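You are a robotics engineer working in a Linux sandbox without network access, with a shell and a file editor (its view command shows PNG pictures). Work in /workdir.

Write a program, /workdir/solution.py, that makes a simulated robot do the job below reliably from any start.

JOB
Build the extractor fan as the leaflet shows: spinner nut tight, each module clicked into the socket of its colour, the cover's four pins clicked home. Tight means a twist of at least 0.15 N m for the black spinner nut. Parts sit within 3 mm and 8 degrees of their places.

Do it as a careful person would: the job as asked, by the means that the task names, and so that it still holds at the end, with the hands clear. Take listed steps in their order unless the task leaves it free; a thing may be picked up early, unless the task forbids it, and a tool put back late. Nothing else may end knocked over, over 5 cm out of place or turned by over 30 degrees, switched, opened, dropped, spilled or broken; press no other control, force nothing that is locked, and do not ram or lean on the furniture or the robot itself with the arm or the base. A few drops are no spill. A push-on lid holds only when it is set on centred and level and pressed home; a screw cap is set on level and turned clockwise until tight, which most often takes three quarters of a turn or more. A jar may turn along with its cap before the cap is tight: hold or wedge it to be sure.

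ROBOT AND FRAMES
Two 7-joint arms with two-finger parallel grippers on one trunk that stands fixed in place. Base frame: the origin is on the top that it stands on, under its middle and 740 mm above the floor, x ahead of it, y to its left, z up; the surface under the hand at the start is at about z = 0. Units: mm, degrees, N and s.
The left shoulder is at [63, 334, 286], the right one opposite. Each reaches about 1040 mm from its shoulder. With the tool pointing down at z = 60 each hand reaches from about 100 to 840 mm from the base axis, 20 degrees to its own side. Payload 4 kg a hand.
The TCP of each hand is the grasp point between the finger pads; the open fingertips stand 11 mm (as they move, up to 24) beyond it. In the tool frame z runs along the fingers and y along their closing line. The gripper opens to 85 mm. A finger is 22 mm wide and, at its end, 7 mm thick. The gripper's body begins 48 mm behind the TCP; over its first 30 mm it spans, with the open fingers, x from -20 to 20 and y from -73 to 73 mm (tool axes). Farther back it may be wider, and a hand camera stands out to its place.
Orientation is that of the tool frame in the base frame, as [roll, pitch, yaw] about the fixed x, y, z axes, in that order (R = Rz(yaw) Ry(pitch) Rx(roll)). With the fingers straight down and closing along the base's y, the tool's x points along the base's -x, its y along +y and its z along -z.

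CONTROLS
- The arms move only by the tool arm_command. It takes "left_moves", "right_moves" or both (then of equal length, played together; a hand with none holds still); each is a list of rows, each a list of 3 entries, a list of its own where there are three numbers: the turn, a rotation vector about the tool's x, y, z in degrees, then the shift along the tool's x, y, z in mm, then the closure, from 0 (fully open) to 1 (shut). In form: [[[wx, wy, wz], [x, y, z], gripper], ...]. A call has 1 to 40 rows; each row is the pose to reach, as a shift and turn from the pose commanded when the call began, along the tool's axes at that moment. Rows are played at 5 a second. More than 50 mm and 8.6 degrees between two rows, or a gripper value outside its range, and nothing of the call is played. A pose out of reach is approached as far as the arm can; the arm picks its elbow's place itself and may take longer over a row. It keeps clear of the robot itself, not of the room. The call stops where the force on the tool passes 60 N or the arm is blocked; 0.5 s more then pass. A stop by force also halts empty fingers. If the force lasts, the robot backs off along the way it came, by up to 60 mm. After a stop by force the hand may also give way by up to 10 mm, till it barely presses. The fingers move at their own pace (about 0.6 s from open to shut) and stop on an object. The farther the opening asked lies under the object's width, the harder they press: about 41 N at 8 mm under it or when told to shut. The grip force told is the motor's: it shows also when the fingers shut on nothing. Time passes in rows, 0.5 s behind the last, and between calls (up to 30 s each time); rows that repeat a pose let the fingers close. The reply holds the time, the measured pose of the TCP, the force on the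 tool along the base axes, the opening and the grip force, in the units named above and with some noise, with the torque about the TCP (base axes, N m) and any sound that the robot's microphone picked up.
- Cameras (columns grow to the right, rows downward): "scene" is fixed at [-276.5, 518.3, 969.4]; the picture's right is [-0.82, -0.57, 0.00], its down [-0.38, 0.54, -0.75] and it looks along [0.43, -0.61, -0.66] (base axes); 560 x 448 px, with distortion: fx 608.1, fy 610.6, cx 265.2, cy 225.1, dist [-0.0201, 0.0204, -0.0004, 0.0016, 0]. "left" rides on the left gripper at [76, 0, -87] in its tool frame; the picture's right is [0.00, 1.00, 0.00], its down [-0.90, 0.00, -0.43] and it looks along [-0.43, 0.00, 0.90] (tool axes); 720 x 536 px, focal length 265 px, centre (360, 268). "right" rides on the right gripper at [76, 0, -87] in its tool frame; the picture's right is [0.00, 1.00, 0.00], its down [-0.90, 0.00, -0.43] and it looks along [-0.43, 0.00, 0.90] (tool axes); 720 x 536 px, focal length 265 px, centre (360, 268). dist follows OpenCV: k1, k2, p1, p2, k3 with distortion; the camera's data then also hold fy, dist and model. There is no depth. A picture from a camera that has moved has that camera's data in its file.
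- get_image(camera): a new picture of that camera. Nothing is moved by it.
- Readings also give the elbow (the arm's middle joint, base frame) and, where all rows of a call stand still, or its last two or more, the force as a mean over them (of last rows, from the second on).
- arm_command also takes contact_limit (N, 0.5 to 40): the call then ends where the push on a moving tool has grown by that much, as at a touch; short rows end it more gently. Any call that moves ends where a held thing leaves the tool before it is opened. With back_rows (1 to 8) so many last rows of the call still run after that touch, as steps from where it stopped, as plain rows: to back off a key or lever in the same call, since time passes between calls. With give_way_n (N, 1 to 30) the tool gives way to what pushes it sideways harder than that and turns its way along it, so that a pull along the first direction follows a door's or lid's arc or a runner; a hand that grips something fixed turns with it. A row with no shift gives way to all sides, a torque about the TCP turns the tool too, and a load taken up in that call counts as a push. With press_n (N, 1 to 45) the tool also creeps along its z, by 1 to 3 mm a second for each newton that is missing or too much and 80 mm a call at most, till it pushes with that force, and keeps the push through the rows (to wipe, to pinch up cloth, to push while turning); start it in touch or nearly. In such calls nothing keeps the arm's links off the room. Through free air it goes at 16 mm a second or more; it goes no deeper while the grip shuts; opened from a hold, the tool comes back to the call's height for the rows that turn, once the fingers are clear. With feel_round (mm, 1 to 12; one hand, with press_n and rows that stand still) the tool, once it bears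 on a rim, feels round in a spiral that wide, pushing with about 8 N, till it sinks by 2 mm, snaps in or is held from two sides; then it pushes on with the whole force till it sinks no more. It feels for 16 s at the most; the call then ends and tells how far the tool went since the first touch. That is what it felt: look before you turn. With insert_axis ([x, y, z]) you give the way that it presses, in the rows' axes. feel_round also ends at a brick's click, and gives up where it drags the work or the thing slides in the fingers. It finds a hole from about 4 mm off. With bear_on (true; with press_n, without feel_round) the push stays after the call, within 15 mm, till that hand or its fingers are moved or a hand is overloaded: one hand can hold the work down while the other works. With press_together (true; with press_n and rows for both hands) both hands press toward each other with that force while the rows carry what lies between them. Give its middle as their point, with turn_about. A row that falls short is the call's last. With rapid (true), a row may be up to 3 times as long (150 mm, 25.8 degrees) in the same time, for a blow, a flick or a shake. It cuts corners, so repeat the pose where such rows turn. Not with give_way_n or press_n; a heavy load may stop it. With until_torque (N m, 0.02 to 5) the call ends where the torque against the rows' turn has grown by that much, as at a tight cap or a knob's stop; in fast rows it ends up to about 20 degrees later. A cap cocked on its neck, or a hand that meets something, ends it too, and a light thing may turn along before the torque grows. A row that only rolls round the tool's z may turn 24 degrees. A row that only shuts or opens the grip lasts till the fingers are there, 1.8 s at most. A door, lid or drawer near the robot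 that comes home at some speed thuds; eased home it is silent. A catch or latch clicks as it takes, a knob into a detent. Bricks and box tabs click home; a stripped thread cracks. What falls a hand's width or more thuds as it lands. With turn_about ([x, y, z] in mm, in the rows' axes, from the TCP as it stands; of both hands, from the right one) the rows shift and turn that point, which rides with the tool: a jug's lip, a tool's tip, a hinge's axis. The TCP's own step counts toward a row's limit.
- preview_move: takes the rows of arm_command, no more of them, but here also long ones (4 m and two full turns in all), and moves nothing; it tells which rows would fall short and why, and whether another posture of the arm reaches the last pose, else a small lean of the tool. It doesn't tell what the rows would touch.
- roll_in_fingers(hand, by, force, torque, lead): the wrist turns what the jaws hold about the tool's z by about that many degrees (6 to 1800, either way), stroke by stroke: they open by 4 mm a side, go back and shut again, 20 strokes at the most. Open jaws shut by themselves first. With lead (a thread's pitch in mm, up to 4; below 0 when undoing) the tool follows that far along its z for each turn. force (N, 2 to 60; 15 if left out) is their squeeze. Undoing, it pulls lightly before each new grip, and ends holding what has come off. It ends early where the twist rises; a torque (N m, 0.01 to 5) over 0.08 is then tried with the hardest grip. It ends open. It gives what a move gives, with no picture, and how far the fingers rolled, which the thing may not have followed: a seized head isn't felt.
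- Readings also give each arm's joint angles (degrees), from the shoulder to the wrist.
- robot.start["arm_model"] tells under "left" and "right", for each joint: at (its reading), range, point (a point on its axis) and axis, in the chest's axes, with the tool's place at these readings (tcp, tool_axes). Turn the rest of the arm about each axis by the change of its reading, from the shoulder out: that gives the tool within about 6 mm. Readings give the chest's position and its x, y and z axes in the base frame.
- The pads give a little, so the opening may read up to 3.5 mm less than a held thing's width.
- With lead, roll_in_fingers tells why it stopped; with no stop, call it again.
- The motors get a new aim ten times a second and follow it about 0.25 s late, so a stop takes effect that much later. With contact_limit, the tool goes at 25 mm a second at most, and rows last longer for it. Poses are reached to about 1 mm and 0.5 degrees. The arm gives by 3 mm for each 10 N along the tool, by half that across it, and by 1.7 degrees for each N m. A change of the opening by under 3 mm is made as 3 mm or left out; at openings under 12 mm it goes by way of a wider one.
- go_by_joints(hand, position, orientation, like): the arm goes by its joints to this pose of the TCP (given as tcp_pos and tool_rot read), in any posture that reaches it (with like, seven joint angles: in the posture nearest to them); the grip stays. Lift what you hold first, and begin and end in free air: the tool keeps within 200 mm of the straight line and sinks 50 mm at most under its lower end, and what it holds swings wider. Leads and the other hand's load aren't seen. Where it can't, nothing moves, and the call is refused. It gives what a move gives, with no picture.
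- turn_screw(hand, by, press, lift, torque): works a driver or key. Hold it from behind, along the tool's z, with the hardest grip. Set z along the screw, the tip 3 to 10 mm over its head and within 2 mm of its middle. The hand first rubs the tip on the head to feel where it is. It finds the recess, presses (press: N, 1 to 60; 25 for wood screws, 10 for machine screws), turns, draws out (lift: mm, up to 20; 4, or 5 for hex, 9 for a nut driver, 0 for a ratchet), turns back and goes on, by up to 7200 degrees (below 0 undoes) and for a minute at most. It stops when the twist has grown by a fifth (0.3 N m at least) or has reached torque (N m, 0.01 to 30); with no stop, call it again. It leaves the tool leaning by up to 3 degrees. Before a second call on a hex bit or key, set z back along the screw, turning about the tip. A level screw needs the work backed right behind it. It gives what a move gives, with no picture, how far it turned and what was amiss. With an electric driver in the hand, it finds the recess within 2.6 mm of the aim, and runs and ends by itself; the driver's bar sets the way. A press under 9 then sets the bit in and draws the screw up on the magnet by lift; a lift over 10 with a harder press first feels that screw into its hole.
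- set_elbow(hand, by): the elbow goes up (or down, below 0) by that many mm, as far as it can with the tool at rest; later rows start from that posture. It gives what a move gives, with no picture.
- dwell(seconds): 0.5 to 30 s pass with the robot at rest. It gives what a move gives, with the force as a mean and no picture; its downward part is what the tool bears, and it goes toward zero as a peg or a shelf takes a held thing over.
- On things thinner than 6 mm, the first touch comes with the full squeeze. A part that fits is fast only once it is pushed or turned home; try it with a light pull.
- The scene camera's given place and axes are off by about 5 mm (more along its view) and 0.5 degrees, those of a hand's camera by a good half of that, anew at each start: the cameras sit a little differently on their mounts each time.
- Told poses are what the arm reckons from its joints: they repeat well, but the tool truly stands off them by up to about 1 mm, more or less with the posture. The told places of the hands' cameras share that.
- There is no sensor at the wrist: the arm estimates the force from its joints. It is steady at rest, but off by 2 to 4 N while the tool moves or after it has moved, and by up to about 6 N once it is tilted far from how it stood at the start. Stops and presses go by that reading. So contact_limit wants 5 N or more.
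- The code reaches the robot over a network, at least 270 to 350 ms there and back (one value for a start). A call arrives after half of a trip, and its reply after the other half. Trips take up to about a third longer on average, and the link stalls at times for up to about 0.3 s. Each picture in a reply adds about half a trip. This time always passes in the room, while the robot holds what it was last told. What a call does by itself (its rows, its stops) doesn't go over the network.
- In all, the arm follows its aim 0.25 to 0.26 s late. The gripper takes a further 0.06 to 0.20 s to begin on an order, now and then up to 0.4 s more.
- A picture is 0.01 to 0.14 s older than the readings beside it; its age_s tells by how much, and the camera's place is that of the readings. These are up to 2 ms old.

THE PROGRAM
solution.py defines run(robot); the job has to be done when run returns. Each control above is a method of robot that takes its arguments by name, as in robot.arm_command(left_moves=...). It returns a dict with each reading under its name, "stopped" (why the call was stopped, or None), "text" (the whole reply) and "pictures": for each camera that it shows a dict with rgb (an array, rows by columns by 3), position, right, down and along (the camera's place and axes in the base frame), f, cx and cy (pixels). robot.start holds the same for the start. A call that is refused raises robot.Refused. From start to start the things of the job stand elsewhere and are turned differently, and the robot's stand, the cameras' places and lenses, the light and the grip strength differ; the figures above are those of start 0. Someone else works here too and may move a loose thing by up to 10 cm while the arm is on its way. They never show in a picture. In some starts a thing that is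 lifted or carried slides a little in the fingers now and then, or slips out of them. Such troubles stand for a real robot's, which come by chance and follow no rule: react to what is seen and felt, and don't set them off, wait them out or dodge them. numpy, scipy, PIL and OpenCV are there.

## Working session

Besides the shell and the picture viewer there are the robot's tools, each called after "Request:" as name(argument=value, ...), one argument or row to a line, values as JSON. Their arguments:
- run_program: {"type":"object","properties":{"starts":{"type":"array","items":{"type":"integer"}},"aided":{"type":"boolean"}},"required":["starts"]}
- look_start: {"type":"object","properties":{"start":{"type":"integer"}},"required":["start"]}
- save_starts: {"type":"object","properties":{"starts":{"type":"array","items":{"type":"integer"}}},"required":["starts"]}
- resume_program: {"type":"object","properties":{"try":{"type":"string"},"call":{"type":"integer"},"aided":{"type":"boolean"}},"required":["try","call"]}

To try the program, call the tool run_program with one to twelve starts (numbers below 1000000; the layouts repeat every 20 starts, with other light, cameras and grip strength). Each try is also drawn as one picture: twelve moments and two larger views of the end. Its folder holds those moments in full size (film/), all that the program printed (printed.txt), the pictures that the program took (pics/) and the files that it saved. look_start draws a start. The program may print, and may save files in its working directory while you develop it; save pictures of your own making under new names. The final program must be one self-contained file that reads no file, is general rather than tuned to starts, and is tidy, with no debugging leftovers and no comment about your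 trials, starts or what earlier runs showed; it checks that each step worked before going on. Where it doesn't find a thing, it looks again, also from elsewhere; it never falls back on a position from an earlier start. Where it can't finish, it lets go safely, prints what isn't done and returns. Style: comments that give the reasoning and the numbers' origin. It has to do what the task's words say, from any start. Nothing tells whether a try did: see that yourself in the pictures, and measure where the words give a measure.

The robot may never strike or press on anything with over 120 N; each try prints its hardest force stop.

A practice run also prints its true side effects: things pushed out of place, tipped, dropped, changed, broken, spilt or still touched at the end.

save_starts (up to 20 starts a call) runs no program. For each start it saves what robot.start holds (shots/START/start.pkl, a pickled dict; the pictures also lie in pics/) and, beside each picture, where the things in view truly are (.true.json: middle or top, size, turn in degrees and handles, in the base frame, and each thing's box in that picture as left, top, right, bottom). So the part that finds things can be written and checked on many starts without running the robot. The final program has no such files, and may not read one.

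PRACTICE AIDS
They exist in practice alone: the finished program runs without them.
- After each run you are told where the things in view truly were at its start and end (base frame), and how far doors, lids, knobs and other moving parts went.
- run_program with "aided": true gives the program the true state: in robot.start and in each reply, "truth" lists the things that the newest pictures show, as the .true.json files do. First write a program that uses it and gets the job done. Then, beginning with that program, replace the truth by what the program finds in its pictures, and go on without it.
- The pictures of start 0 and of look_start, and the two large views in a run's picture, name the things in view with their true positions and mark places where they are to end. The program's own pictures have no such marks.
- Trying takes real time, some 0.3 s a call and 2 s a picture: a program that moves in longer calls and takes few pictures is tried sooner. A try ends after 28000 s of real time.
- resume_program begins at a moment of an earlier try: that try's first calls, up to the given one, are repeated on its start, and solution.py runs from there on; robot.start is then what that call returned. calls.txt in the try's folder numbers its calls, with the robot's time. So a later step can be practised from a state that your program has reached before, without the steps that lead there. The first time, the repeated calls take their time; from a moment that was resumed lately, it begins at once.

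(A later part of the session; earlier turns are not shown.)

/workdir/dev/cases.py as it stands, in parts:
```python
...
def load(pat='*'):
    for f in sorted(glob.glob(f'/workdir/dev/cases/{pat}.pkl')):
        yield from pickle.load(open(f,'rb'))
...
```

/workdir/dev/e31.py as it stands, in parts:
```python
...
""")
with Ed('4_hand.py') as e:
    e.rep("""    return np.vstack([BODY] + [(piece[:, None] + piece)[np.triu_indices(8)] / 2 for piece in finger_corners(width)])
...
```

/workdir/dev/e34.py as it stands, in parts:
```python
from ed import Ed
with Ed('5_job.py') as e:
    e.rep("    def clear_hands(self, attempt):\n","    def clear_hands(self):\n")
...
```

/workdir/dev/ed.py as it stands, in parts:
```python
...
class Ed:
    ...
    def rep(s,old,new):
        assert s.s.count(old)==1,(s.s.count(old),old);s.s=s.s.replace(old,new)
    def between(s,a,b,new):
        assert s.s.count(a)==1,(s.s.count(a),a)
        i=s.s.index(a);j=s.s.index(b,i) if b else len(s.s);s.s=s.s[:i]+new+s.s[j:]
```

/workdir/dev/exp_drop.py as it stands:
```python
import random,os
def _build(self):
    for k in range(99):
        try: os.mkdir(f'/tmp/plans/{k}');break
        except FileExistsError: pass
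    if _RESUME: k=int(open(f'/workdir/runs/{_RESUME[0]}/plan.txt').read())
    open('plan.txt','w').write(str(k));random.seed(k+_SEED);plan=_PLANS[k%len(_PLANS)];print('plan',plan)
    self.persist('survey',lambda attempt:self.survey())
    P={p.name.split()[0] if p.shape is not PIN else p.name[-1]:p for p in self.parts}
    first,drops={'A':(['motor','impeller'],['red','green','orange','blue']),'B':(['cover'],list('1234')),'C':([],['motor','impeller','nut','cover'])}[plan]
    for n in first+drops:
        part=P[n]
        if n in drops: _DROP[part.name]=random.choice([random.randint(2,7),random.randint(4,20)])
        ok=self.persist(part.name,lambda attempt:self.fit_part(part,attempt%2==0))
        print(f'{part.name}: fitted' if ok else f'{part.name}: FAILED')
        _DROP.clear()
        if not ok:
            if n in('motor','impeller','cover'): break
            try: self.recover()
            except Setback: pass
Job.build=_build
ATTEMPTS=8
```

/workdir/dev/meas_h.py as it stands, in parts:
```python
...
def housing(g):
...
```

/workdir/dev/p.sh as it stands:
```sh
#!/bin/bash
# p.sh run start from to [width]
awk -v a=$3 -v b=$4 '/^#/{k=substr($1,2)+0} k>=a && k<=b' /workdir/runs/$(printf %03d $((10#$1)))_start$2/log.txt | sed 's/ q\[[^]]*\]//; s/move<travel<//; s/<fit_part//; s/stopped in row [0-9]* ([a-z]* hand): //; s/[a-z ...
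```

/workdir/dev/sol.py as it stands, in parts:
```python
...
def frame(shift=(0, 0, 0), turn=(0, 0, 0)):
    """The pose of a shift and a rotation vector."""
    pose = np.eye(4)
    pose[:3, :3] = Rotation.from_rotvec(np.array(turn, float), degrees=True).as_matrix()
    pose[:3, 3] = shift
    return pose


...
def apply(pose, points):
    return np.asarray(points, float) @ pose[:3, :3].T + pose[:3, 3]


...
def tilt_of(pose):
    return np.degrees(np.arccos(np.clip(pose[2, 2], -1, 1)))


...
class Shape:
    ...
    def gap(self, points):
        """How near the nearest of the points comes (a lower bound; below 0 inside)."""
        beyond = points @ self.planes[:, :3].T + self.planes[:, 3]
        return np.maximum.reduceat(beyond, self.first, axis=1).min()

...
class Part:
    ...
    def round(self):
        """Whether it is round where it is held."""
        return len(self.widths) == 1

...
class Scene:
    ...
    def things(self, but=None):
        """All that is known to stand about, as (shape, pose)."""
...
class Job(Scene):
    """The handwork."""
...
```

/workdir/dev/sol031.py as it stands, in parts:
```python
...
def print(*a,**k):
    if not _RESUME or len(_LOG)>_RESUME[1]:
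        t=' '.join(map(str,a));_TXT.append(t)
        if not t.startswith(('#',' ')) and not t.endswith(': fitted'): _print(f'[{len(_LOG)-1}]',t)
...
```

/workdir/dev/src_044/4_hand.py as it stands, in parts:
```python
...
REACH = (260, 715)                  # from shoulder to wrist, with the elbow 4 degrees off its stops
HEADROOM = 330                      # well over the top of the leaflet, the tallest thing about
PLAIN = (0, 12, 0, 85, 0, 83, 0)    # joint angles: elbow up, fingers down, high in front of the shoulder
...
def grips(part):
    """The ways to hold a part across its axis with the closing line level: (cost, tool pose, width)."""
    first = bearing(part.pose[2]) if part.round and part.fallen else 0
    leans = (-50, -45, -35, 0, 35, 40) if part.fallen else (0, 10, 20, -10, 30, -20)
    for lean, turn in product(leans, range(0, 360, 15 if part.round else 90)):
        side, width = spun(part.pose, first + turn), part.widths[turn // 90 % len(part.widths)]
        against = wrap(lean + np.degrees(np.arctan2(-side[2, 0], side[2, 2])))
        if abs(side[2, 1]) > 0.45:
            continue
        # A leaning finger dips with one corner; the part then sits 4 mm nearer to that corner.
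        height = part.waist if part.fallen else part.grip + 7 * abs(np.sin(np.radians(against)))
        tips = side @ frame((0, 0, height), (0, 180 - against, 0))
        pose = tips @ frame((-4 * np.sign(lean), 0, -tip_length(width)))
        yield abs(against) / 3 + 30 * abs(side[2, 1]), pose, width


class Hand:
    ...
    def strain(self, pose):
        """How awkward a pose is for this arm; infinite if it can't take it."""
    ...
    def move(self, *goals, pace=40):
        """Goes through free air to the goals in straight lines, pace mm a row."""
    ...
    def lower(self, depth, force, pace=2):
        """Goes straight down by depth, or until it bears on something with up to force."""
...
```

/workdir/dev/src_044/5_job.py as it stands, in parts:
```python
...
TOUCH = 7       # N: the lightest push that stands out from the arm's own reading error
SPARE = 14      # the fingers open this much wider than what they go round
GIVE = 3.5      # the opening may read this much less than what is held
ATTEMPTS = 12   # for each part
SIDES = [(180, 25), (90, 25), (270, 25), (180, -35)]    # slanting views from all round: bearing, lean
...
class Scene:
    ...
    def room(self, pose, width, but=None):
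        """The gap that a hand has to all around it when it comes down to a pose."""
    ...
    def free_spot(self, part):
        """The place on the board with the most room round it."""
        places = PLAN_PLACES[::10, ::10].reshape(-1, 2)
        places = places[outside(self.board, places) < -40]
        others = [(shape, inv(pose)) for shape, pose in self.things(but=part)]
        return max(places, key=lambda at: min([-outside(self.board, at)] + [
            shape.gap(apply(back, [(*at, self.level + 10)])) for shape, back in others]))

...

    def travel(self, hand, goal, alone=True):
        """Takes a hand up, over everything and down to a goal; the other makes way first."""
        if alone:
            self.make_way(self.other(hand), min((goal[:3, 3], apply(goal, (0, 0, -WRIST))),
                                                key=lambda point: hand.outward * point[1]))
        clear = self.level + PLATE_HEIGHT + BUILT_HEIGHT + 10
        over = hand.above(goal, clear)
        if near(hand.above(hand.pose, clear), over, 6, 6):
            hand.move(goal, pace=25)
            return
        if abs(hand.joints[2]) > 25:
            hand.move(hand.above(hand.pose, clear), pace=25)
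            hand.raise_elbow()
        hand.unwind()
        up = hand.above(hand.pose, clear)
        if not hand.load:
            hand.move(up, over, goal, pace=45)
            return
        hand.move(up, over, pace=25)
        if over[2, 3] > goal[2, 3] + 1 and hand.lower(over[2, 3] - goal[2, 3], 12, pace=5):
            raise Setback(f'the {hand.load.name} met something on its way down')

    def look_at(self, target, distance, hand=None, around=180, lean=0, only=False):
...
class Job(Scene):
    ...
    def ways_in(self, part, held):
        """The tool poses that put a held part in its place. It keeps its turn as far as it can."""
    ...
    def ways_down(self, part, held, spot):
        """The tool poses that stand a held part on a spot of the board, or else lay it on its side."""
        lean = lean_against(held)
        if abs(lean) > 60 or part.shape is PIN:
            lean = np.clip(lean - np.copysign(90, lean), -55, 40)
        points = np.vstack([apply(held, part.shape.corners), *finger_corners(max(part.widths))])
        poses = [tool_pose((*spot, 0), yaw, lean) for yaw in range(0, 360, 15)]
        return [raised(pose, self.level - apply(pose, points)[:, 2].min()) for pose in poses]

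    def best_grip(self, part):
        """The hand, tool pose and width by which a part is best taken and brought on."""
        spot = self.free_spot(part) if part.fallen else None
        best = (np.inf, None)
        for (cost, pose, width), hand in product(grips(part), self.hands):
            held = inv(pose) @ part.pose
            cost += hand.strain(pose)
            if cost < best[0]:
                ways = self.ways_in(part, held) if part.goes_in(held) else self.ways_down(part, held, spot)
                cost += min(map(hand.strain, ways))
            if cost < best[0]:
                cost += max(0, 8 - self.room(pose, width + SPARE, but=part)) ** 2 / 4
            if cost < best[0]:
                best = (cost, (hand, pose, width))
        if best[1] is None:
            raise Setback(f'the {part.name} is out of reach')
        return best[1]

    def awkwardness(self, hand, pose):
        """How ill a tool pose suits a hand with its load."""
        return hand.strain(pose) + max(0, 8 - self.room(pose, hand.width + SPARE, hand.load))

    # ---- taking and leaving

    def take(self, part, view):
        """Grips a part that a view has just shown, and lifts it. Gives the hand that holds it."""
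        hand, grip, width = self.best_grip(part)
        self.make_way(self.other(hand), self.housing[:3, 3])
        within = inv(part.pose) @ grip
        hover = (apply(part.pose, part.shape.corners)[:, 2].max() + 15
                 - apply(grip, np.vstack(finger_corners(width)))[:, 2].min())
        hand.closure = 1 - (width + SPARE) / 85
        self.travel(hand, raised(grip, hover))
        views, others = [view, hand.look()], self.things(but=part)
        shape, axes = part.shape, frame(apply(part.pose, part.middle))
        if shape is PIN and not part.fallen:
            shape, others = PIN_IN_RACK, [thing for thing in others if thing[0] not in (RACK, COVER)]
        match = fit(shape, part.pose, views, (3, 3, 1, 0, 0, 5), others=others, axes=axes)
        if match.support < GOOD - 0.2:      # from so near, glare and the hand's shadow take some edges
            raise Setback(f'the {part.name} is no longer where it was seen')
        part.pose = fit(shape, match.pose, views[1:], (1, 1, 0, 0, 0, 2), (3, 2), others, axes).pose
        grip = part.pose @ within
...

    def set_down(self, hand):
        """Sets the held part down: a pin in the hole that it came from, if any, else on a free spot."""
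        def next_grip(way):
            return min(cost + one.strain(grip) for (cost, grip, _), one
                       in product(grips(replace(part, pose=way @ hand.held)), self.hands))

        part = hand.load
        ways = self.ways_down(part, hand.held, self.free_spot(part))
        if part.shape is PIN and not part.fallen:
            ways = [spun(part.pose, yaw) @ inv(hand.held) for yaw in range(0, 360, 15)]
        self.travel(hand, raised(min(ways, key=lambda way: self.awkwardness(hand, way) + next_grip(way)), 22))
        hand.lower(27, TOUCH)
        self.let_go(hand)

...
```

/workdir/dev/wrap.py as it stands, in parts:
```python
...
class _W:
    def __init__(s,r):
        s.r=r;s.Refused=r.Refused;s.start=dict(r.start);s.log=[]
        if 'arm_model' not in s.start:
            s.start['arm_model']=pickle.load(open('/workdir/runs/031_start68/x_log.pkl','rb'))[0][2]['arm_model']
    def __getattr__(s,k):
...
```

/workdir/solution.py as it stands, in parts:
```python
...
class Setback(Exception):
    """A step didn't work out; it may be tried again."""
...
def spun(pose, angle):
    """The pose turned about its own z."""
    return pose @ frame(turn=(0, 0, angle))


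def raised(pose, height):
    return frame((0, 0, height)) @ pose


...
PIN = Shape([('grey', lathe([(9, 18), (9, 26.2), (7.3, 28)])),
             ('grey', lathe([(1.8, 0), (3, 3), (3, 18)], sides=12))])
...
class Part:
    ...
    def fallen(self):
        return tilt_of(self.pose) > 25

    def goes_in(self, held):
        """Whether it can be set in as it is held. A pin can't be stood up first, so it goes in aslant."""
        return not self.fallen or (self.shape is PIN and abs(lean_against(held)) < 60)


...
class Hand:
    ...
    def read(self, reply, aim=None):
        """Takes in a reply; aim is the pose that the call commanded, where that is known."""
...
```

```bash
cd /workdir; dev/p.sh 044 82 76 266 170 | grep -v "raise_elbow\|look_at\|make_way\|unwind\|fit track" | uniq | head -70
```

```text
#76 l set_in [200.1, -354.6, 146.3] y61 w0.0 
pin 1: the pin 1 slipped out of the fingers
 true grey push pi [200.0, -317.0, 23.0] yaw 79.0 tilt 180
 made out pin 1 n90 score 0.51 [ 193.9 -313.4 14.9] tilt 78 axis -26
 true grey push pi [200.0, -317.0, 23.0] yaw 79.0 tilt 180
 recognised pin 1 n104 at [ 211.9 -316.1 11.5] yaw -2.6 tilt 0
 true grey push pi [200.0, -317.0, 23.0] yaw 79.0 tilt 180
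 made out pin 1 n113 score 0.80 [ 203.4 -317.6 22.8] tilt 166 axis 171
 true grey push pi [200.0, -317.0, 23.0] yaw 79.0 tilt 180
#118 r take [202.8, -317.1, 148.6] y-175 w31.9 
#120 r take [205.9, -321.6, 152.9] y-139 w31.9 OOR: row 10 (row 10: joint 4 at its end (1 is at the shoulder); short by 2.0 mm and 5.0 degrees)
pin 1: the right hand did not arrive: it fell short
 true grey push pi [200.0, -317.0, 23.0] yaw 79.0 tilt 180
 made out pin 1 n145 score 1.00 [ 201.9 -317.1 24.1] tilt 178 axis 163
 true grey push pi [200.0, -317.0, 23.0] yaw 79.0 tilt 180
#150 r take [206.1, -325.9, 79.0] y117 w31.9 
 true grey push pi [200.0, -317.0, 23.0] yaw 79.0 tilt 180
 fit take PIN n151 sup 0.82 shown 1.00 at [ 201.6 -317.5 38.2] yaw -4.9 tilt 178.3 moved [-0.7 -0.3 0.1]
 fit take PIN n151 sup 0.84 shown 0.74 at [ 201.5 -317.3 38.2] yaw -4.9 tilt 178.3 moved [-0.1 0.2 0. ]
#152 r move<take<bring [206.5, -326.2, 71.4] y116 w31.9 
#153 r lower<take<bring [205.8, -326.2, 46.4] y116 w31.9 7 touch
pin 1: the fingers met something over the pin 1
#154 r move<withdraw<recover [222.8, -356.6, 95.3] y116 w31.9 
 true grey push pi [200.0, -317.0, 23.0] yaw 79.0 tilt 180
 made out pin 1 n166 score 1.02 [ 201.7 -317.2 23.9] tilt 179 axis -101
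 true grey push pi [200.0, -317.0, 23.0] yaw 79.0 tilt 180
#171 r take [206.9, -326.3, 79.1] y123 w31.9 
 true grey push pi [200.0, -317.0, 23.0] yaw 79.0 tilt 180
 fit take PIN n172 sup 0.81 shown 1.00 at [ 201.4 -317.3 37.9] yaw -5.2 tilt 179.2 moved [-0.3 -0.2 0. ]
 fit take PIN n172 sup 0.81 shown 0.76 at [ 201.5 -317.3 37.9] yaw -5.1 tilt 179.2 moved [ 0. 0. -0.]
#173 r move<take<bring [207.9, -325.9, 70.9] y124 w31.9 
#174 r lower<take<bring [206.0, -324.0, 46.3] y124 w31.9 7 touch
pin 1: the fingers met something over the pin 1
#175 r move<withdraw<recover [227.3, -354.3, 95.2] y124 w31.9 
 true grey push pi [203.0, -319.0, 23.0] yaw 79.0 tilt 180
 made out pin 1 n191 score 1.03 [ 203.5 -319.3 23.4] tilt 178 axis -12
 true grey push pi [203.0, -319.0, 23.0] yaw 79.0 tilt 180
#196 r take [208.6, -328.3, 78.6] y124 w31.9 
 true grey push pi [203.0, -319.0, 23.0] yaw 79.0 tilt 180
 fit take PIN n197 sup 0.65 shown 1.00 at [ 202.8 -319. 37.7] yaw -0.2 tilt 177.8 moved [-0.2 0.1 0.3]
 fit take PIN n197 sup 0.67 shown 0.75 at [ 202.9 -319.1 37.7] yaw -0.2 tilt 177.8 moved [ 0.1 -0.1 -0. ]
#198 r move<take<bring [208.8, -328.2, 70.7] y124 w31.9 
#199 r lower<take<bring [208.2, -327.1, 48.2] y124 w31.9 7 touch
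pin 1: the fingers met something over the pin 1
#200 r move<withdraw<recover [226.8, -357.9, 97.0] y124 w31.9 
 true grey push pi [203.0, -320.0, 23.0] yaw 80.0 tilt 180
 made out pin 1 n213 score 0.97 [ 204.6 -320.2 24. ] tilt 179 axis -179
 true grey push pi [203.0, -320.0, 23.0] yaw 80.0 tilt 180
#219 l take [209.4, -301.2, 149.1] y85 w31.9 OOR: row 4 (row 4: the arm would meet the other arm; short by 4.0 mm and 1.0 degrees)
pin 1: the left hand did not arrive: it fell short
 true grey push pi [203.0, -320.0, 23.0] yaw 80.0 tilt 180
 made out pin 1 n234 score 0.98 [ 204.4 -320.3 23.2] tilt 178 axis 178
 true grey push pi [203.0, -320.0, 23.0] yaw 80.0 tilt 180
#240 l take [211.3, -299.3, 148.7] y82 w31.9 OOR: row 4 (row 4: the arm would meet the other arm; short by 6.0 mm and 2.0 degrees)
pin 1: the left hand did not arrive: it fell short
 true grey push pi [203.0, -320.0, 23.0] yaw 80.0 tilt 180
 made out pin 1 n255 score 1.04 [ 204.5 -319.9 23.7] tilt 178 axis -114
 true grey push pi [203.0, -320.0, 23.0] yaw 80.0 tilt 180
#260 r take [208.6, -329.4, 78.7] y110 w31.9 
 true grey push pi [203.0, -320.0, 23.0] yaw 80.0 tilt 180
 fit take PIN n261 sup 0.80 shown 1.00 at [ 204.2 -319.2 37.9] yaw -6.4 tilt 178.5 moved [-0.5 0.4 0.2]
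 fit take PIN n261 sup 0.81 shown 0.69 at [ 204.1 -319. 37.9] yaw -6.4 tilt 178.5 moved [-0.1 0.2 0. ]
#262 r move<take<bring [208.3, -328.5, 70.9] y110 w31.9 
#263 r lower<take<bring [207.7, -328.1, 41.2] y110 w31.9 7 touch
#264 r open_to<take<bring [208.4, -329.0, 41.5] y110 w17.6 
#265 r move<rise<take [208.1, -329.0, 63.3] y110 w17.6 
pin 1: the pin 1 has to be turned over first
pin 1: FAILED
#266 r set_down [340.7, -420.6, 148.5] y105 w17.6 
```

```bash
cd /workdir; dev/p.sh 044 80 91 215 150 | grep -v "raise_elbow\|look_at\|make_way\|unwind\|fit track" | uniq | head -36; echo; dev/p.sh 044 85 116 297 150 | grep -v "raise_elbow\|look_at\|make_way\|unwind\|fit track" | uniq | head -64
```

```text
#91 l move<rise<take [228.0, 58.9, 68.5] y120 w31.1 
drop impeller at [ 265. -210. 162.]
#92 l set_in [265.4, -210.4, 161.6] y122 w0.0 
impeller: the impeller slipped out of the fingers
 true fan impeller [230.0, -199.0, 67.0] yaw -51.0 tilt 142
 made out impeller n108 score 0.92 [ 230.4 -198.1 65.9] tilt 142 axis 168
 true fan impeller [230.0, -199.0, 67.0] yaw -51.0 tilt 142
#117 l take [226.8, -197.6, 136.2] y168 w46.5 
 true fan impeller [230.0, -199.0, 67.0] yaw -51.0 tilt 142
 fit take IMPELLER n118 sup 0.91 shown 0.98 at [ 237.6 -201. 75.5] yaw 39.5 tilt 142.2 moved [ 0.4 -1.4 0.5]
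 fit take IMPELLER n118 sup 0.91 shown 0.93 at [ 237.6 -201. 75.5] yaw 39.6 tilt 142.2 moved [-0. 0.1 -0. ]
#119 l move<take<bring [227.3, -198.6, 128.8] y168 w46.5 
#120 l lower<take<bring [227.9, -198.9, 106.9] y168 w46.5 7 touch
impeller: the fingers met something over the impeller
#121 l move<withdraw<recover [227.0, -198.4, 167.7] y168 w46.5 
 true fan impeller [231.0, -198.0, 67.0] yaw -51.0 tilt 148
 made out impeller n135 score 1.03 [ 231.2 -196.8 66.6] tilt 148 axis 175
 true fan impeller [231.0, -198.0, 67.0] yaw -51.0 tilt 148
#147 l take [228.0, -200.1, 136.3] y8 w46.5 
 true fan impeller [231.0, -198.0, 67.0] yaw -51.0 tilt 148
 fit take IMPELLER n148 sup 0.91 shown 0.99 at [ 237.5 -199. 76.8] yaw 39.2 tilt 147.7 moved [ 0.2 -1.6 0.5]
 fit take IMPELLER n148 sup 0.94 shown 0.94 at [ 237.6 -199. 76.8] yaw 39.4 tilt 147.7 moved [ 0.1 -0.1 0. ]
#149 l move<take<bring [228.7, -201.1, 129.2] y8 w46.5 
#150 l lower<take<bring [229.0, -201.4, 104.0] y8 w46.8 7 touch
impeller: the fingers met something over the impeller
#151 l move<withdraw<recover [229.7, -209.8, 163.4] y8 w46.5 
 true fan impeller [231.0, -198.0, 67.0] yaw -51.0 tilt 148
 made out impeller n167 score 1.04 [ 231.3 -197.2 66.5] tilt 148 axis 176
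 true fan impeller [231.0, -198.0, 67.0] yaw -51.0 tilt 148
#172 r take [209.6, -209.4, 187.2] y-141 w45.9 
#179 r take [229.6, -194.3, 135.7] y163 w45.9 
 true fan impeller [231.0, -198.0, 67.0] yaw -51.0 tilt 148
 fit take IMPELLER n180 sup 0.85 shown 0.97 at [ 237.8 -197.7 77.6] yaw 39.3 tilt 147.7 moved [ 0.3 -0.1 1.4]
 fit take IMPELLER n180 sup 0.90 shown 0.92 at [ 237.9 -197.4 77.6] yaw 39.5 tilt 147.7 moved [0.2 0.4 0. ]
#181 r move<take<bring [229.9, -193.9, 129.2] y164 w45.9 
#182 r lower<take<bring [230.7, -194.1, 106.1] y163 w45.9 7 touch

#116 l move<rise<take [195.3, -84.1, 67.5] y91 w18.0 
drop green module at [ 252. -164. 160.]
#117 l set_in [252.2, -164.5, 160.1] y90 w0.0 
green module: the green module slipped out of the fingers
 true green humidi [115.0, -61.0, 9.0] yaw -96.0 tilt 90
 true folded green [456.0, 265.0, 40.0] yaw -89.0 tilt 0
 true green humidi [115.0, -61.0, 9.0] yaw -96.0 tilt 90
 true folded green [456.0, 265.0, 40.0] yaw -89.0 tilt 0
 true green humidi [115.0, -61.0, 9.0] yaw -96.0 tilt 90
 true folded green [456.0, 265.0, 40.0] yaw -89.0 tilt 0
 true green humidi [115.0, -61.0, 9.0] yaw -96.0 tilt 90
 true folded green [456.0, 265.0, 40.0] yaw -89.0 tilt 0
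 made out green module n131 score 0.00
 true green humidi [115.0, -61.0, 9.0] yaw -96.0 tilt 90
 true folded green [456.0, 265.0, 40.0] yaw -89.0 tilt 0
 true green humidi [115.0, -61.0, 9.0] yaw -96.0 tilt 90
 true folded green [456.0, 265.0, 40.0] yaw -89.0 tilt 0
 true green humidi [115.0, -61.0, 9.0] yaw -96.0 tilt 90
 true folded green [456.0, 265.0, 40.0] yaw -89.0 tilt 0
 true green humidi [115.0, -61.0, 9.0] yaw -96.0 tilt 90
 true folded green [456.0, 265.0, 40.0] yaw -89.0 tilt 0
 true green humidi [115.0, -61.0, 9.0] yaw -96.0 tilt 90
 true folded green [456.0, 265.0, 40.0] yaw -89.0 tilt 0
 true green humidi [115.0, -61.0, 9.0] yaw -96.0 tilt 90
 true folded green [456.0, 265.0, 40.0] yaw -89.0 tilt 0
 true green humidi [115.0, -61.0, 9.0] yaw -96.0 tilt 90
 true folded green [456.0, 265.0, 40.0] yaw -89.0 tilt 0
 true green humidi [115.0, -61.0, 9.0] yaw -96.0 tilt 90
 true folded green [456.0, 265.0, 40.0] yaw -89.0 tilt 0
 true green humidi [115.0, -61.0, 9.0] yaw -96.0 tilt 90
 true folded green [456.0, 265.0, 40.0] yaw -89.0 tilt 0
 made out green module n169 score 0.00
 made out green module n169 score 0.25 [ 323.6 -265.6 56.1] tilt 5 axis -86
 made out green module n169 score 0.80 [115. -62.7 10.6] tilt 89 axis 173
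 true green humidi [115.0, -61.0, 9.0] yaw -96.0 tilt 90
 true folded green [456.0, 265.0, 40.0] yaw -89.0 tilt 0
 true green humidi [115.0, -61.0, 9.0] yaw -96.0 tilt 90
 true folded green [456.0, 265.0, 40.0] yaw -89.0 tilt 0
 true green humidi [115.0, -61.0, 9.0] yaw -96.0 tilt 90
 true folded green [456.0, 265.0, 40.0] yaw -89.0 tilt 0
 true green humidi [115.0, -61.0, 9.0] yaw -96.0 tilt 90
 true folded green [456.0, 265.0, 40.0] yaw -89.0 tilt 0
 made out green module n183 score 1.09 [115.6 -63.3 9.3] tilt 91 axis 174
 true green humidi [115.0, -61.0, 9.0] yaw -96.0 tilt 90
#194 l take [114.1, -62.4, 57.9] y174 w38.2 
 true green humidi [115.0, -61.0, 9.0] yaw -96.0 tilt 90
 fit take green n195 sup 0.93 shown 1.00 at [128. -62.5 9.5] yaw -186.2 tilt 91.1 moved [-0.5 2.1 0. ]
 fit take green n195 sup 0.92 shown 1.00 at [128. -62.5 9.5] yaw -186.2 tilt 91.1 moved [-0. 0. -0.]
#196 l move<take<bring [113.2, -60.0, 49.7] y174 w38.2 
#197 l lower<take<bring [113.1, -60.4, 33.0] y174 w38.2 7 
#198 l open_to<take<bring [113.5, -60.6, 33.2] y174 w24.1 
#199 l move<rise<take [113.3, -59.9, 54.7] y174 w24.1 
green module: the green module has to be turned over first
#200 l set_down [340.6, -0.4, 156.6] y75 w24.1 
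#201 l lower<travel<set_down [340.3, -0.6, 63.6] y75 w24.1 12 
#202 l lower<set_down<recover [340.3, -0.3, 42.4] y75 w24.1 7 touch
#203 l open_to<let_go<set_down [340.3, -0.4, 42.3] y75 w38.2 
#204 l move<rise<let_go [339.8, -0.5, 78.8] y75 w38.2 
 true green humidi [340.0, -2.0, 18.0] yaw 165.0 tilt 90
 true folded green [456.0, 265.0, 40.0] yaw -89.0 tilt 0
 made out green module n215 score 1.30 [339.4 -1.4 18.8] tilt 90 axis 75
 true green humidi [340.0, -2.0, 18.0] yaw 165.0 tilt 90
 true folded green [456.0, 265.0, 40.0] yaw -89.0 tilt 0
#218 l take [342.4, 10.5, 68.9] y75 w38.2 
```

```bash
cd /workdir; ls runs/044_start80/pics | grep png | sed -n 22,40p | paste -s; cat > dev/mont.py <<'E'
import sys,glob,cv2,numpy as np,os
run,*ids=sys.argv[1:]
fs=sorted([f for f in glob.glob(f'/workdir/runs/{run}/pics/*.png') if not os.path.basename(f).startswith('000')],key=lambda f:int(os.path.basename(f).split('_')[0]))
ims=[]
for i in map(int,ids):
    f=min(fs,key=lambda f:abs(int(os.path.basename(f).split('_')[0])-i));im=cv2.imread(f)[60:400,160:560]
    cv2.putText(im,os.path.basename(f),(5,15),0,0.5,(0,255,255),1);ims.append(im)
while len(ims)%3: ims.append(ims[0]*0)
cv2.imwrite('/tmp/m.png',np.vstack([np.hstack(ims[k:k+3]) for k in range(0,len(ims),3)]))
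E
```

```text
096_left.png	098_left.png	104_left.png	106_left.png	109_left.png	111_left.png	120_left.png	126_right.png	131_right.png	134_right.png	137_right.png	146_left.png	148_left.png	154_left.png	160_right.png	162_right.png	166_right.png	168_right.png	177_left.png
```

```bash
cd /workdir; dev/p.sh 044 85 216 297 170 | grep -v "raise_elbow\|make_way\|unwind\|fit track\|folded green\|^#[0-9]* . look_at" | uniq | head -50; python dev/mont.py 044_start80 104 106 109 111 120 148
```

```text
 true green humidi [340.0, -2.0, 18.0] yaw 165.0 tilt 90
#218 l take [342.4, 10.5, 68.9] y75 w38.2 
 true green humidi [287.0, 76.0, 18.0] yaw 159.0 tilt 90
 fit take green n219 sup 0.00 shown 1.00 at [335.6 -13.9 18.7] yaw 75.1 tilt 90.5 moved [-0.4 0.1 -0.2]
green module: the green module is no longer where it was seen
#220 l move<withdraw<recover [350.8, 43.6, 117.8] y75 w38.2 
 true green humidi [287.0, 76.0, 18.0] yaw 159.0 tilt 90
 made out green module n237 score 0.95 [286.4 76.4 18.5] tilt 90 axis 69
 true green humidi [287.0, 76.0, 18.0] yaw 159.0 tilt 90
#240 l take [286.7, 78.1, 66.6] y68 w38.2 
 true green humidi [287.0, 76.0, 18.0] yaw 159.0 tilt 90
 fit take green n241 sup 0.80 shown 1.00 at [281.7 63.8 19.4] yaw 68.5 tilt 90.5 moved [ 0.1 -0.5 0.8]
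 fit take green n241 sup 0.99 shown 1.00 at [281.8 63.7 19.4] yaw 68.3 tilt 90.5 moved [ 0.1 -0. -0. ]
#242 l move<take<bring [287.2, 77.2, 59.5] y68 w37.4 
#243 l lower<take<bring [287.3, 77.3, 42.2] y68 w38.2 7 
#244 l open_to<take<bring [287.2, 77.3, 42.5] y68 w24.1 
#245 l move<rise<take [287.3, 78.1, 64.3] y68 w24.1 
green module: the green module has to be turned over first
#246 l set_down [340.1, 0.2, 157.1] y75 w24.1 
#247 l lower<travel<set_down [340.4, 0.0, 63.7] y75 w24.1 12 
#248 l lower<set_down<recover [340.7, -0.1, 42.7] y75 w24.1 7 touch
#249 l open_to<let_go<set_down [340.7, -0.1, 42.6] y75 w38.2 
#250 l move<rise<let_go [340.9, 0.5, 79.1] y75 w38.2 
 true green humidi [340.0, -1.0, 18.0] yaw 165.0 tilt 90
 made out green module n261 score 1.30 [339.9 -1.3 18.8] tilt 90 axis 75
 true green humidi [340.0, -1.0, 18.0] yaw 165.0 tilt 90
#264 l take [342.7, 10.5, 69.0] y74 w38.2 
 true green humidi [340.0, -1.0, 18.0] yaw 165.0 tilt 90
 fit take green n265 sup 0.40 shown 1.00 at [337. -13.4 19.5] yaw 74.4 tilt 90.5 moved [0.6 0.5 0.6]
green module: the green module is no longer where it was seen
#266 l move<withdraw<recover [350.4, 43.9, 118.3] y74 w38.2 
 true green humidi [340.0, -1.0, 18.0] yaw 165.0 tilt 90
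 made out green module n283 score 1.30 [339.9 -1.4 18.9] tilt 92 axis 75
 true green humidi [340.0, -1.0, 18.0] yaw 165.0 tilt 90
#286 l take [342.9, 10.7, 68.3] y75 w38.2 
 true green humidi [340.0, -1.0, 18.0] yaw 165.0 tilt 90
 fit take green n287 sup 0.67 shown 1.00 at [337.1 -13.7 19.7] yaw 74.8 tilt 91.6 moved [0.6 0.2 0.4]
 fit take green n287 sup 1.00 shown 1.00 at [337.2 -13.6 19.7] yaw 74.8 tilt 91.6 moved [ 0.1 0.1 -0. ]
#288 l move<take<bring [343.9, 9.9, 61.3] y75 w38.2 
#289 l lower<take<bring [343.6, 10.4, 40.3] y75 w38.2 7 
#290 l open_to<take<bring [343.6, 10.5, 40.6] y75 w24.1 
#291 l move<rise<take [344.0, 10.2, 62.5] y75 w24.1 
green module: the green module has to be turned over first
#292 l set_down [344.2, 10.3, 156.0] y75 w24.1 
#294 l set_down [339.9, -0.7, 169.4] y75 w24.1 
#295 l lower<travel<set_down [341.0, 0.8, 73.3] y75 w24.1 12 touch
green module: the green module met something on its way down
#296 l set_down [341.3, 1.7, 65.5] y75 w24.1 
green module: the left hand did not arrive: it fell short
green module: FAILED
```

View /tmp/m.png

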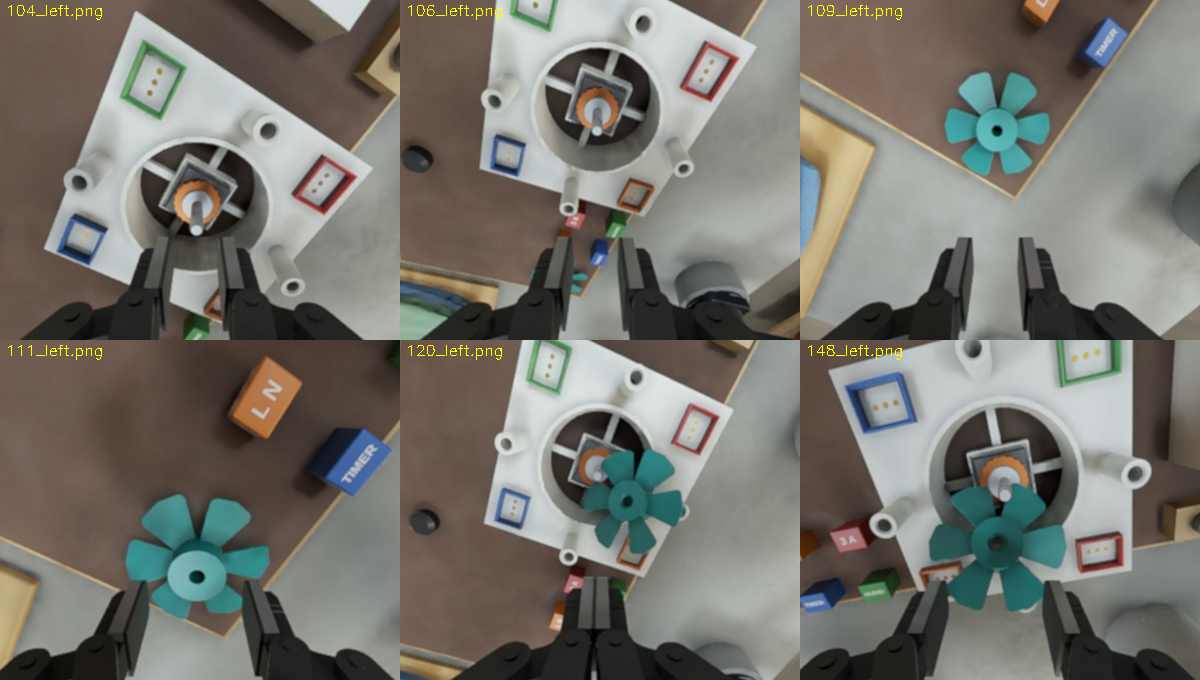

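```bash
cd /workdir/dev; python - <<'E'
from ed import Ed
with Ed('4_hand.py') as e:
    e.rep('''leans = (-50, -45, -35, 0, 35, 40) if part.fallen''','''leans = (-50, -45, -35, -15, 0, 15, 35, 40) if part.fallen''')
    e.rep('''        yield abs(against) / 3 + 30 * abs(side[2, 1]), pose, width
''','''        futile = UPRIGHT[1] < against < -UPRIGHT[0]      # nearly enough to stand it up
        yield abs(against) / 3 + 30 * abs(side[2, 1]) + 12 * futile, pose, width
''')
    e.rep('''HEADROOM = 330 ''','''UPRIGHT = (-60, 47)                 # leaning farther at the board, the wrist or the camera meets it
HEADROOM = 330 ''')
with Ed('5_job.py') as e:
    e.rep('ATTEMPTS = 12 ','ATTEMPTS = 16 ')
    e.rep('''        if abs(lean) > 60 or part.shape is PIN:
''','''        if part.shape is PIN or not UPRIGHT[0] < lean < UPRIGHT[1]:
''')
    e.between('    def best_grip(self, part):','    def awkwardness(','''    def weigh_grips(self, part, pose, spot):
        """The best way to take a part from a pose and bring it on, by way of a spot if it has fallen."""
        there, best = replace(part, pose=pose), (np.inf, None)
        for (cost, grip, width), hand in product(sorted(grips(there), key=lambda way: way[0]), self.hands):
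            held = inv(grip) @ pose
            if cost < best[0]:
                cost += hand.strain(grip)
            if cost < best[0]:
                cost += max(0, 8 - self.room(grip, width + SPARE, but=part)) ** 2 / 4
            if cost < best[0]:
                ways = self.ways_in(there, held) if there.goes_in(held) else self.ways_down(part, held, spot)
                cost += min(map(hand.strain, ways))
            if cost < best[0]:
                best = (cost, (hand, grip, width))
        return best

    def best_grip(self, part):
        """The hand, tool pose and width by which a part is best taken."""
        _, way = self.weigh_grips(part, part.pose, self.free_spot(part) if part.fallen else None)
        if way is None:
            raise Setback(f'the {part.name} is out of reach')
        return way

''')
    e.between('    def set_down(self, hand):','        hand.lower(27, TOUCH)','''    def best_way_down(self, hand):
        """The tool pose that leaves the held part easiest to take up again."""
        part, spot = hand.load, self.free_spot(hand.load)
        ways = self.ways_down(part, hand.held, spot)
        if part.shape is PIN and not part.fallen:       # back into the hole that it came from
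            ways = [spun(part.pose, yaw) @ inv(hand.held) for yaw in range(0, 360, 15)]
        ways = sorted(ways, key=lambda way: self.awkwardness(hand, way))[:len(ways) * 3 // 4]
        return min(ways, key=lambda way: self.awkwardness(hand, way)
                   + min(self.weigh_grips(part, way @ hand.held, spot)[0], 99))

    def set_down(self, hand):
        self.travel(hand, raised(self.best_way_down(hand), 22))
''')
    e.rep('''    def travel(self, hand, goal, alone=True):
        """Takes a hand up, over everything and down to a goal; the other makes way first."""''','''    def travel(self, hand, goal, alone=True, wary=False):
        """Takes a hand up, over everything and down to a goal; the other makes way first."""''')
    e.rep('''        if not hand.load:
            hand.move(up, over, goal, pace=45)''','''        if not hand.load and not wary:
            hand.move(up, over, goal, pace=45)''')
    e.rep('''            raise Setback(f'the {hand.load.name} met something on its way down')
''','''            hand.balked.append(goal)
            raise Setback(f'the {hand.side} hand met something on its way down')
''')
    e.rep('''        self.travel(hand, raised(grip, hover))
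''','''        self.travel(hand, raised(grip, hover), wary=part.upset)     # it may have fallen into a corner
''')
E
cat fallen.py | head -60; cd ..; dev/build.sh clean; cp dev/final_033.py solution.py
```

```text
from off import *
def cases(run):
    for d in sorted(glob.glob(f'/workdir/runs/{run:03d}_start*'),key=lambda d:int(d.split('start')[-1])):
        st=int(d.split('start')[-1]);L=log(run,st)
        for line in open(d+'/log.txt'):
            if line.startswith('views'):
                *name,n=line.split()[1:];n=int(n);ns=[k for k in range(n+1) if L[k][0]=='get_image'][-3:]
                T={}
                for k in ns:
                    for t in L[k][2]['truth']:
                        if name[0] in t['name'].split(): T[tuple(np.round(np.array(t['centre'])/3))]=t
                yield st,L,' '.join(name),ns,list(T.values())
if __name__=='__main__':
    ims=[]
    for st,L,name,ns,T in cases(23):
        T=[t for t in T if not(abs(t['centre'][0]-201)<2 and t['centre'][2]==25)]
        print(st,name,ns,[(t['centre'],t['yaw'],t.get('tilt')) for t in T])
        for t in T[-1:]:
            for n in ns:
                v=view_at(L,n);u=v.pixels(np.array(t['centre'],float)).astype(int)
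                if 30<u[0]<690 and 30<u[1]<506: im=crop(np.uint8(v.rgb),[u[0]-28,u[1]-28,u[0]+28,u[1]+28],2.7).copy()
                else: im=np.zeros((151,151,3),np.uint8)
                cv2.putText(im,f'{st} {name} t{t.get("tilt")}',(2,12),0,0.4,(255,255,0),1);ims.append(im)
    save('m',grid(ims,9))
1503 solution.py
```

```bash
cd /workdir; cat > dev/t37.py <<'E'
"""offline: how many regrips does a fallen part need, and is there room for each?"""
import sys,pickle,time,importlib,collections;sys.path.insert(0,'/workdir/dev')
M=importlib.import_module(sys.argv[1]);globals().update(vars(M))
from multiprocessing import Pool
S=pickle.load(open('/workdir/runs/031_start68/x_log.pkl','rb'))[0][2]
class R: start=S
START={'motor':(415,-10),'impeller':(227,60),'nut':(415,-90),'red':(245,-84),'green':(195,-84),'orange':(245,-28),'blue':(195,-28),'cover':(331,-420)}
def world(k):
    j=Job(R);j.housing=frame((265,-210,53));j.level=9.;j.board=np.array([(175,-530),(455,-530),(455,110),(175,110)],np.float32)
    j.rack=frame((201,-422.5,9),(0,0,90))
    for i,p in enumerate(j.parts):
        n=p.name.split()
        p.pose=frame((*START[n[0]],9)) if n[0]!='pin' else frame((201,-310-45*int(n[1]),11))
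        if i<k: p.pose=j.housing@frame(p.home);p.seat=frame(p.home)
    return j
def settle(p,pose,level=9):
    t=tilt_of(pose);goal=0 if t<25 else 180 if t>160 else 90
    ax=np.cross((0,0,1),pose[:3,2]);ax/=max(norm(ax),1e-9)
    out=frame(turn=ax*(goal-t))@pose
    out[:2,3]+=(apply(pose,p.middle)-apply(out,p.middle))[:2]
    return raised(out,level-apply(out,p.shape.corners)[:,2].min())
def way_down(j,hand):
    if hasattr(j,'best_way_down'): return j.best_way_down(hand)
    part=hand.load
    def next_grip(way): return min(cost+one.strain(grip) for (cost,grip,_),one in product(grips(replace(part,pose=way@hand.held)),j.hands))
    return min(j.ways_down(part,hand.held,j.free_spot(part)),key=lambda way:j.awkwardness(hand,way)+next_grip(way))
def case(seed):
    rs=np.random.RandomState(seed);k=rs.choice([2,2,3,4,5,6,8,9,10,11]);j=world(k);p=j.parts[k];p.upset=True
    while True:
        at=rs.uniform((185,-480),(440,30));tilt=rs.choice([90,90,90,180])
        pose=frame((*at,30),(0,0,rs.uniform(0,360)))@frame(turn=(0,tilt,0))@frame(turn=(0,0,90*rs.randint(4)))@frame(np.negative(p.middle))
        pose=settle(p,pose);c=apply(pose,p.shape.corners)
        if norm(at-(265,-210))<200 and min(s.gap(apply(inv(w),c+(0,0,u))) for s,w in j.things(but=p) for u in(0,20,40,55))>1: break
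    p.pose=pose;rooms=[];t=time.process_time();tm=0
    for step in range(6):
        try: hand,grip,width=j.best_grip(p)
        except Setback: return seed,p.name,at.round(),tilt,99,rooms,tm
        rooms.append(round(j.room(grip,width+SPARE,but=p)));held=inv(grip)@p.pose
        if p.goes_in(held): return seed,p.name,at.round(),tilt,step,rooms,tm
        hand.load,hand.held,hand.width,hand.pose=p,held,width,raised(grip,22)
        t=time.process_time();way=way_down(j,hand);tm=max(tm,time.process_time()-t);rooms.append(round(j.room(way,width+SPARE,but=p)))
        hand.load=None;p.pose=settle(p,way@held)
    return seed,p.name,at.round(),tilt,9,rooms,tm
if True:
    with Pool(8) as P: res=P.map(case,range(int(sys.argv[2])))
    print(sys.argv[1],'steps',sorted(collections.Counter(r[4] for r in res).items()),'first room<0',sum(bool(r[5]) and r[5][0]<0 for r in res),'later room<0',sum(min(r[5][1:]+[0])<0 for r in res),'cpu',round(max(r[6] for r in res),1))
    for r in [r for r in res if r[4]>3 or min(r[5]+[0])<0][:int(sys.argv[3])]: print(r[:6])
E
nproc; export OMP_NUM_THREADS=1 OPENBLAS_NUM_THREADS=1; time python dev/t37.py final_033 160 12; time python dev/t37.py sol 160 20
```

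```text
2Traceback (most recent call last):
  File "/workdir/dev/t37.py", line 45, in <module>
    with Pool(8) as P: res=P.map(case,range(int(sys.argv[2])))
                           ~~~~~^^^^^^^^^^^^^^^^^^^^^^^^^^^^^^
    return self._map_async(func, iterable, mapstar, chunksize).get()
           ~~~~~~~~~~~~~~~~~~~~~~~~~~~~~~~~~~~~~~~~~~~~~~~~~~~~~~~^^
    raise self._value
    put(task)
    ~~~^^^^^^
    self._send_bytes(_ForkingPickler.dumps(obj))
                     ~~~~~~~~~~~~~~~~~~~~~^^^^^
    cls(buf, protocol).dump(obj)
    ~~~~~~~~~~~~~~~~~~~~~~~^^^^^
_pickle.PicklingError: Can't pickle <function case at 0x7fcba0b93740>: attribute lookup case on final_033 failed

real	0m0.536s
user	0m0.438s
sys	0m0.089s
Traceback (most recent call last):
  File "/workdir/dev/t37.py", line 45, in <module>
    with Pool(8) as P: res=P.map(case,range(int(sys.argv[2])))
                           ~~~~~^^^^^^^^^^^^^^^^^^^^^^^^^^^^^^
_pickle.PicklingError: Can't pickle <function case at 0x7f1cc8093740>: attribute lookup case on sol failed

real	0m0.516s
user	0m0.458s
sys	0m0.072s
```

```bash
cd /workdir; sed -i "s/globals().update(vars(M))/globals().update({k:v for k,v in vars(M).items() if not k.startswith('__')})/; s/Pool(8)/Pool(2)/" dev/t37.py; export OMP_NUM_THREADS=1 OPENBLAS_NUM_THREADS=1; time python dev/t37.py final_033 100 14; time python dev/t37.py sol 100 20
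```

```text
final_033 steps [(0, 15), (1, 48), (2, 33), (3, 4)] first room<0 13 later room<0 21 cpu 0.4
(0, 'blue module', array([307., -66.]), np.int64(90), 1, [11, -16, 54])
(8, 'green module', array([288., -63.]), np.int64(90), 1, [13, -16, 54])
(23, 'green module', array([ 398., -262.]), np.int64(90), 2, [11, 54, 6, -17, 55])
(27, 'green module', array([ 410., -218.]), np.int64(180), 3, [7, 14, 36, 54, 6, -17, 55])
(28, 'nut', array([ 229., -333.]), np.int64(90), 2, [-3, 44, 31, 14, 45])
(29, 'blue module', array([ 389., -303.]), np.int64(90), 2, [5, 53, 27, -16, 54])
(30, 'blue module', array([ 365., -174.]), np.int64(90), 1, [-1, 12, 48])
(31, 'red module', array([ 192., -316.]), np.int64(180), 3, [-6, 19, 37, 52, 7, -16, 54])
(33, 'orange module', array([ 361., -139.]), np.int64(90), 1, [-1, 12, 47])
(34, 'nut', array([391., -97.]), np.int64(90), 1, [9, -19, 47])
(35, 'pin 4', array([ 363., -216.]), np.int64(90), 1, [-11, 16, 10])
(38, 'nut', array([ 416., -212.]), np.int64(90), 1, [9, -19, 47])
(41, 'nut', array([ 359., -316.]), np.int64(90), 1, [-8, 19, 46])
(43, 'orange module', array([ 389., -311.]), np.int64(90), 2, [-8, 48, 12, 8, 36])
sol steps [(0, 11), (1, 42), (2, 40), (3, 7)] first room<0 12 later room<0 1 cpu 0.8
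(28, 'nut', array([ 229., -333.]), np.int64(90), 2, [-1, 40, 31, 14, 45])
(30, 'blue module', array([ 365., -174.]), np.int64(90), 1, [-1, 12, 48])
(33, 'orange module', array([ 361., -139.]), np.int64(90), 1, [-1, 20, 37])
(35, 'pin 4', array([ 363., -216.]), np.int64(90), 1, [-11, 12, 8])
(41, 'nut', array([ 359., -316.]), np.int64(90), 1, [-8, 19, 46])
(43, 'orange module', array([ 389., -311.]), np.int64(90), 2, [-8, 49, 16, 20, 37])
(45, 'green module', array([ 241., -318.]), np.int64(90), 2, [-6, 51, 24, 20, 43])
(66, 'orange module', array([ 235., -341.]), np.int64(90), 2, [-14, 51, 7, 11, 38])
(71, 'pin 2', array([ 267., -115.]), np.int64(180), 2, [1, -1, 28, 12, 9])
(85, 'nut', array([ 315., -328.]), np.int64(90), 2, [-1, 53, 26, 14, 45])
(90, 'red module', array([ 226., -322.]), np.int64(90), 2, [-5, 54, 27, 20, 47])
(92, 'green module', array([246., -60.]), np.int64(90), 1, [-5, 19, 54])
(94, 'red module', array([ 289., -107.]), np.int64(90), 1, [-3, 20, 55])
real	0m22.535s
user	0m41.582s
sys	0m0.140s

real	0m44.854s
user	1m24.787s
sys	0m0.240s
```

```bash
cd /workdir/dev; python - <<'E'
from ed import Ed
with Ed('5_job.py') as e:
    e.between('    def best_way_down(self, hand):','        hand.lower(27, TOUCH)','''    def set_down(self, hand):
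        self.travel(hand, raised(self.best_way_down(hand), 22))
''')
    e.rep('''    # ---- taking and leaving
''','''    def best_way_down(self, hand):
        """The tool pose that leaves the held part where and how it is easiest to take up again."""
        def cost(way):
            next_grip, _ = self.weigh_grips(part, way @ hand.held, spot)
            return self.awkwardness(hand, way) + min(next_grip, 1000)

        part, spot = hand.load, self.free_spot(hand.load)
        if part.shape is PIN and not part.fallen:       # back into the hole that it came from
            return min((spun(part.pose, yaw) @ inv(hand.held) for yaw in range(0, 360, 15)), key=cost)
        return min(self.ways_down(part, hand.held, spot), key=cost)

    # ---- taking and leaving
''')
    e.rep('''        """The best way to take a part from a pose and bring it on, by way of a spot if it has fallen."""
''','''        """The best way to take a part from a pose to its place or, if fallen, a spot: (cost, grip)."""
''')
    e.rep('''            held = inv(grip) @ pose
            if cost < best[0]:
                cost += hand.strain(grip)
''','''            held = inv(grip) @ pose
            cost += hand.strain(grip)
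''')
E
cd ..; export OMP_NUM_THREADS=1 OPENBLAS_NUM_THREADS=1; dev/build.sh clean; python dev/t37.py sol 100 0; sed -n '/def ways_down/,/def take/p' src/5_job.py; awk 'length>110' solution.py; dev/build.sh; cat dev/exp_drop.py >> solution.py; sed -i 's/^ATTEMPTS=8/ATTEMPTS=12/' solution.py; python - <<'E'
s=open('/workdir/solution.py').read()
s=s.replace("""            if n in('motor','impeller','cover'): break
""","""            if n in('motor','impeller','cover') or plan=='B': break
""")
open('/workdir/solution.py','w').write(s+"_PLANS='BABCBABABCAB';_SEED=300\n")
E
rm -rf /tmp/plans; mkdir /tmp/plans; python -c "import solution"
```

```text
1503 solution.py
sol steps [(0, 11), (1, 42), (2, 40), (3, 7)] first room<0 12 later room<0 1 cpu 1.2
    def ways_down(self, part, held, spot):
        """The tool poses that stand a held part on a spot of the board, or else lay it on its side."""
        lean = lean_against(held)
        if part.shape is PIN or not UPRIGHT[0] < lean < UPRIGHT[1]:
            lean = np.clip(lean - np.copysign(90, lean), -55, 40)
        points = np.vstack([apply(held, part.shape.corners), *finger_corners(max(part.widths))])
        poses = [tool_pose((*spot, 0), yaw, lean) for yaw in range(0, 360, 15)]
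        return [raised(pose, self.level - apply(pose, points)[:, 2].min()) for pose in poses]

    def weigh_grips(self, part, pose, spot):
        """The best way to take a part from a pose to its place or, if fallen, a spot: (cost, grip)."""
        there, best = replace(part, pose=pose), (np.inf, None)
        for (cost, grip, width), hand in product(sorted(grips(there), key=lambda way: way[0]), self.hands):
            held = inv(grip) @ pose
            cost += hand.strain(grip)
            if cost < best[0]:
                cost += max(0, 8 - self.room(grip, width + SPARE, but=part)) ** 2 / 4
            if cost < best[0]:
                ways = self.ways_in(there, held) if there.goes_in(held) else self.ways_down(part, held, spot)
                cost += min(map(hand.strain, ways))
            if cost < best[0]:
                best = (cost, (hand, grip, width))
        return best

    def best_grip(self, part):
        """The hand, tool pose and width by which a part is best taken."""
        _, way = self.weigh_grips(part, part.pose, self.free_spot(part) if part.fallen else None)
        if way is None:
            raise Setback(f'the {part.name} is out of reach')
        return way

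    def awkwardness(self, hand, pose):
        """How ill a tool pose suits a hand with its load."""
        return hand.strain(pose) + max(0, 8 - self.room(pose, hand.width + SPARE, hand.load))

    def best_way_down(self, hand):
        """The tool pose that leaves the held part where and how it is easiest to take up again."""
        def cost(way):
            next_grip, _ = self.weigh_grips(part, way @ hand.held, spot)
            return self.awkwardness(hand, way) + min(next_grip, 1000)

        part, spot = hand.load, self.free_spot(hand.load)
        if part.shape is PIN and not part.fallen:       # back into the hole that it came from
            return min((spun(part.pose, yaw) @ inv(hand.held) for yaw in range(0, 360, 15)), key=cost)
        return min(self.ways_down(part, hand.held, spot), key=cost)

    # ---- taking and leaving

    def take(self, part, view):
1594 solution.py
```

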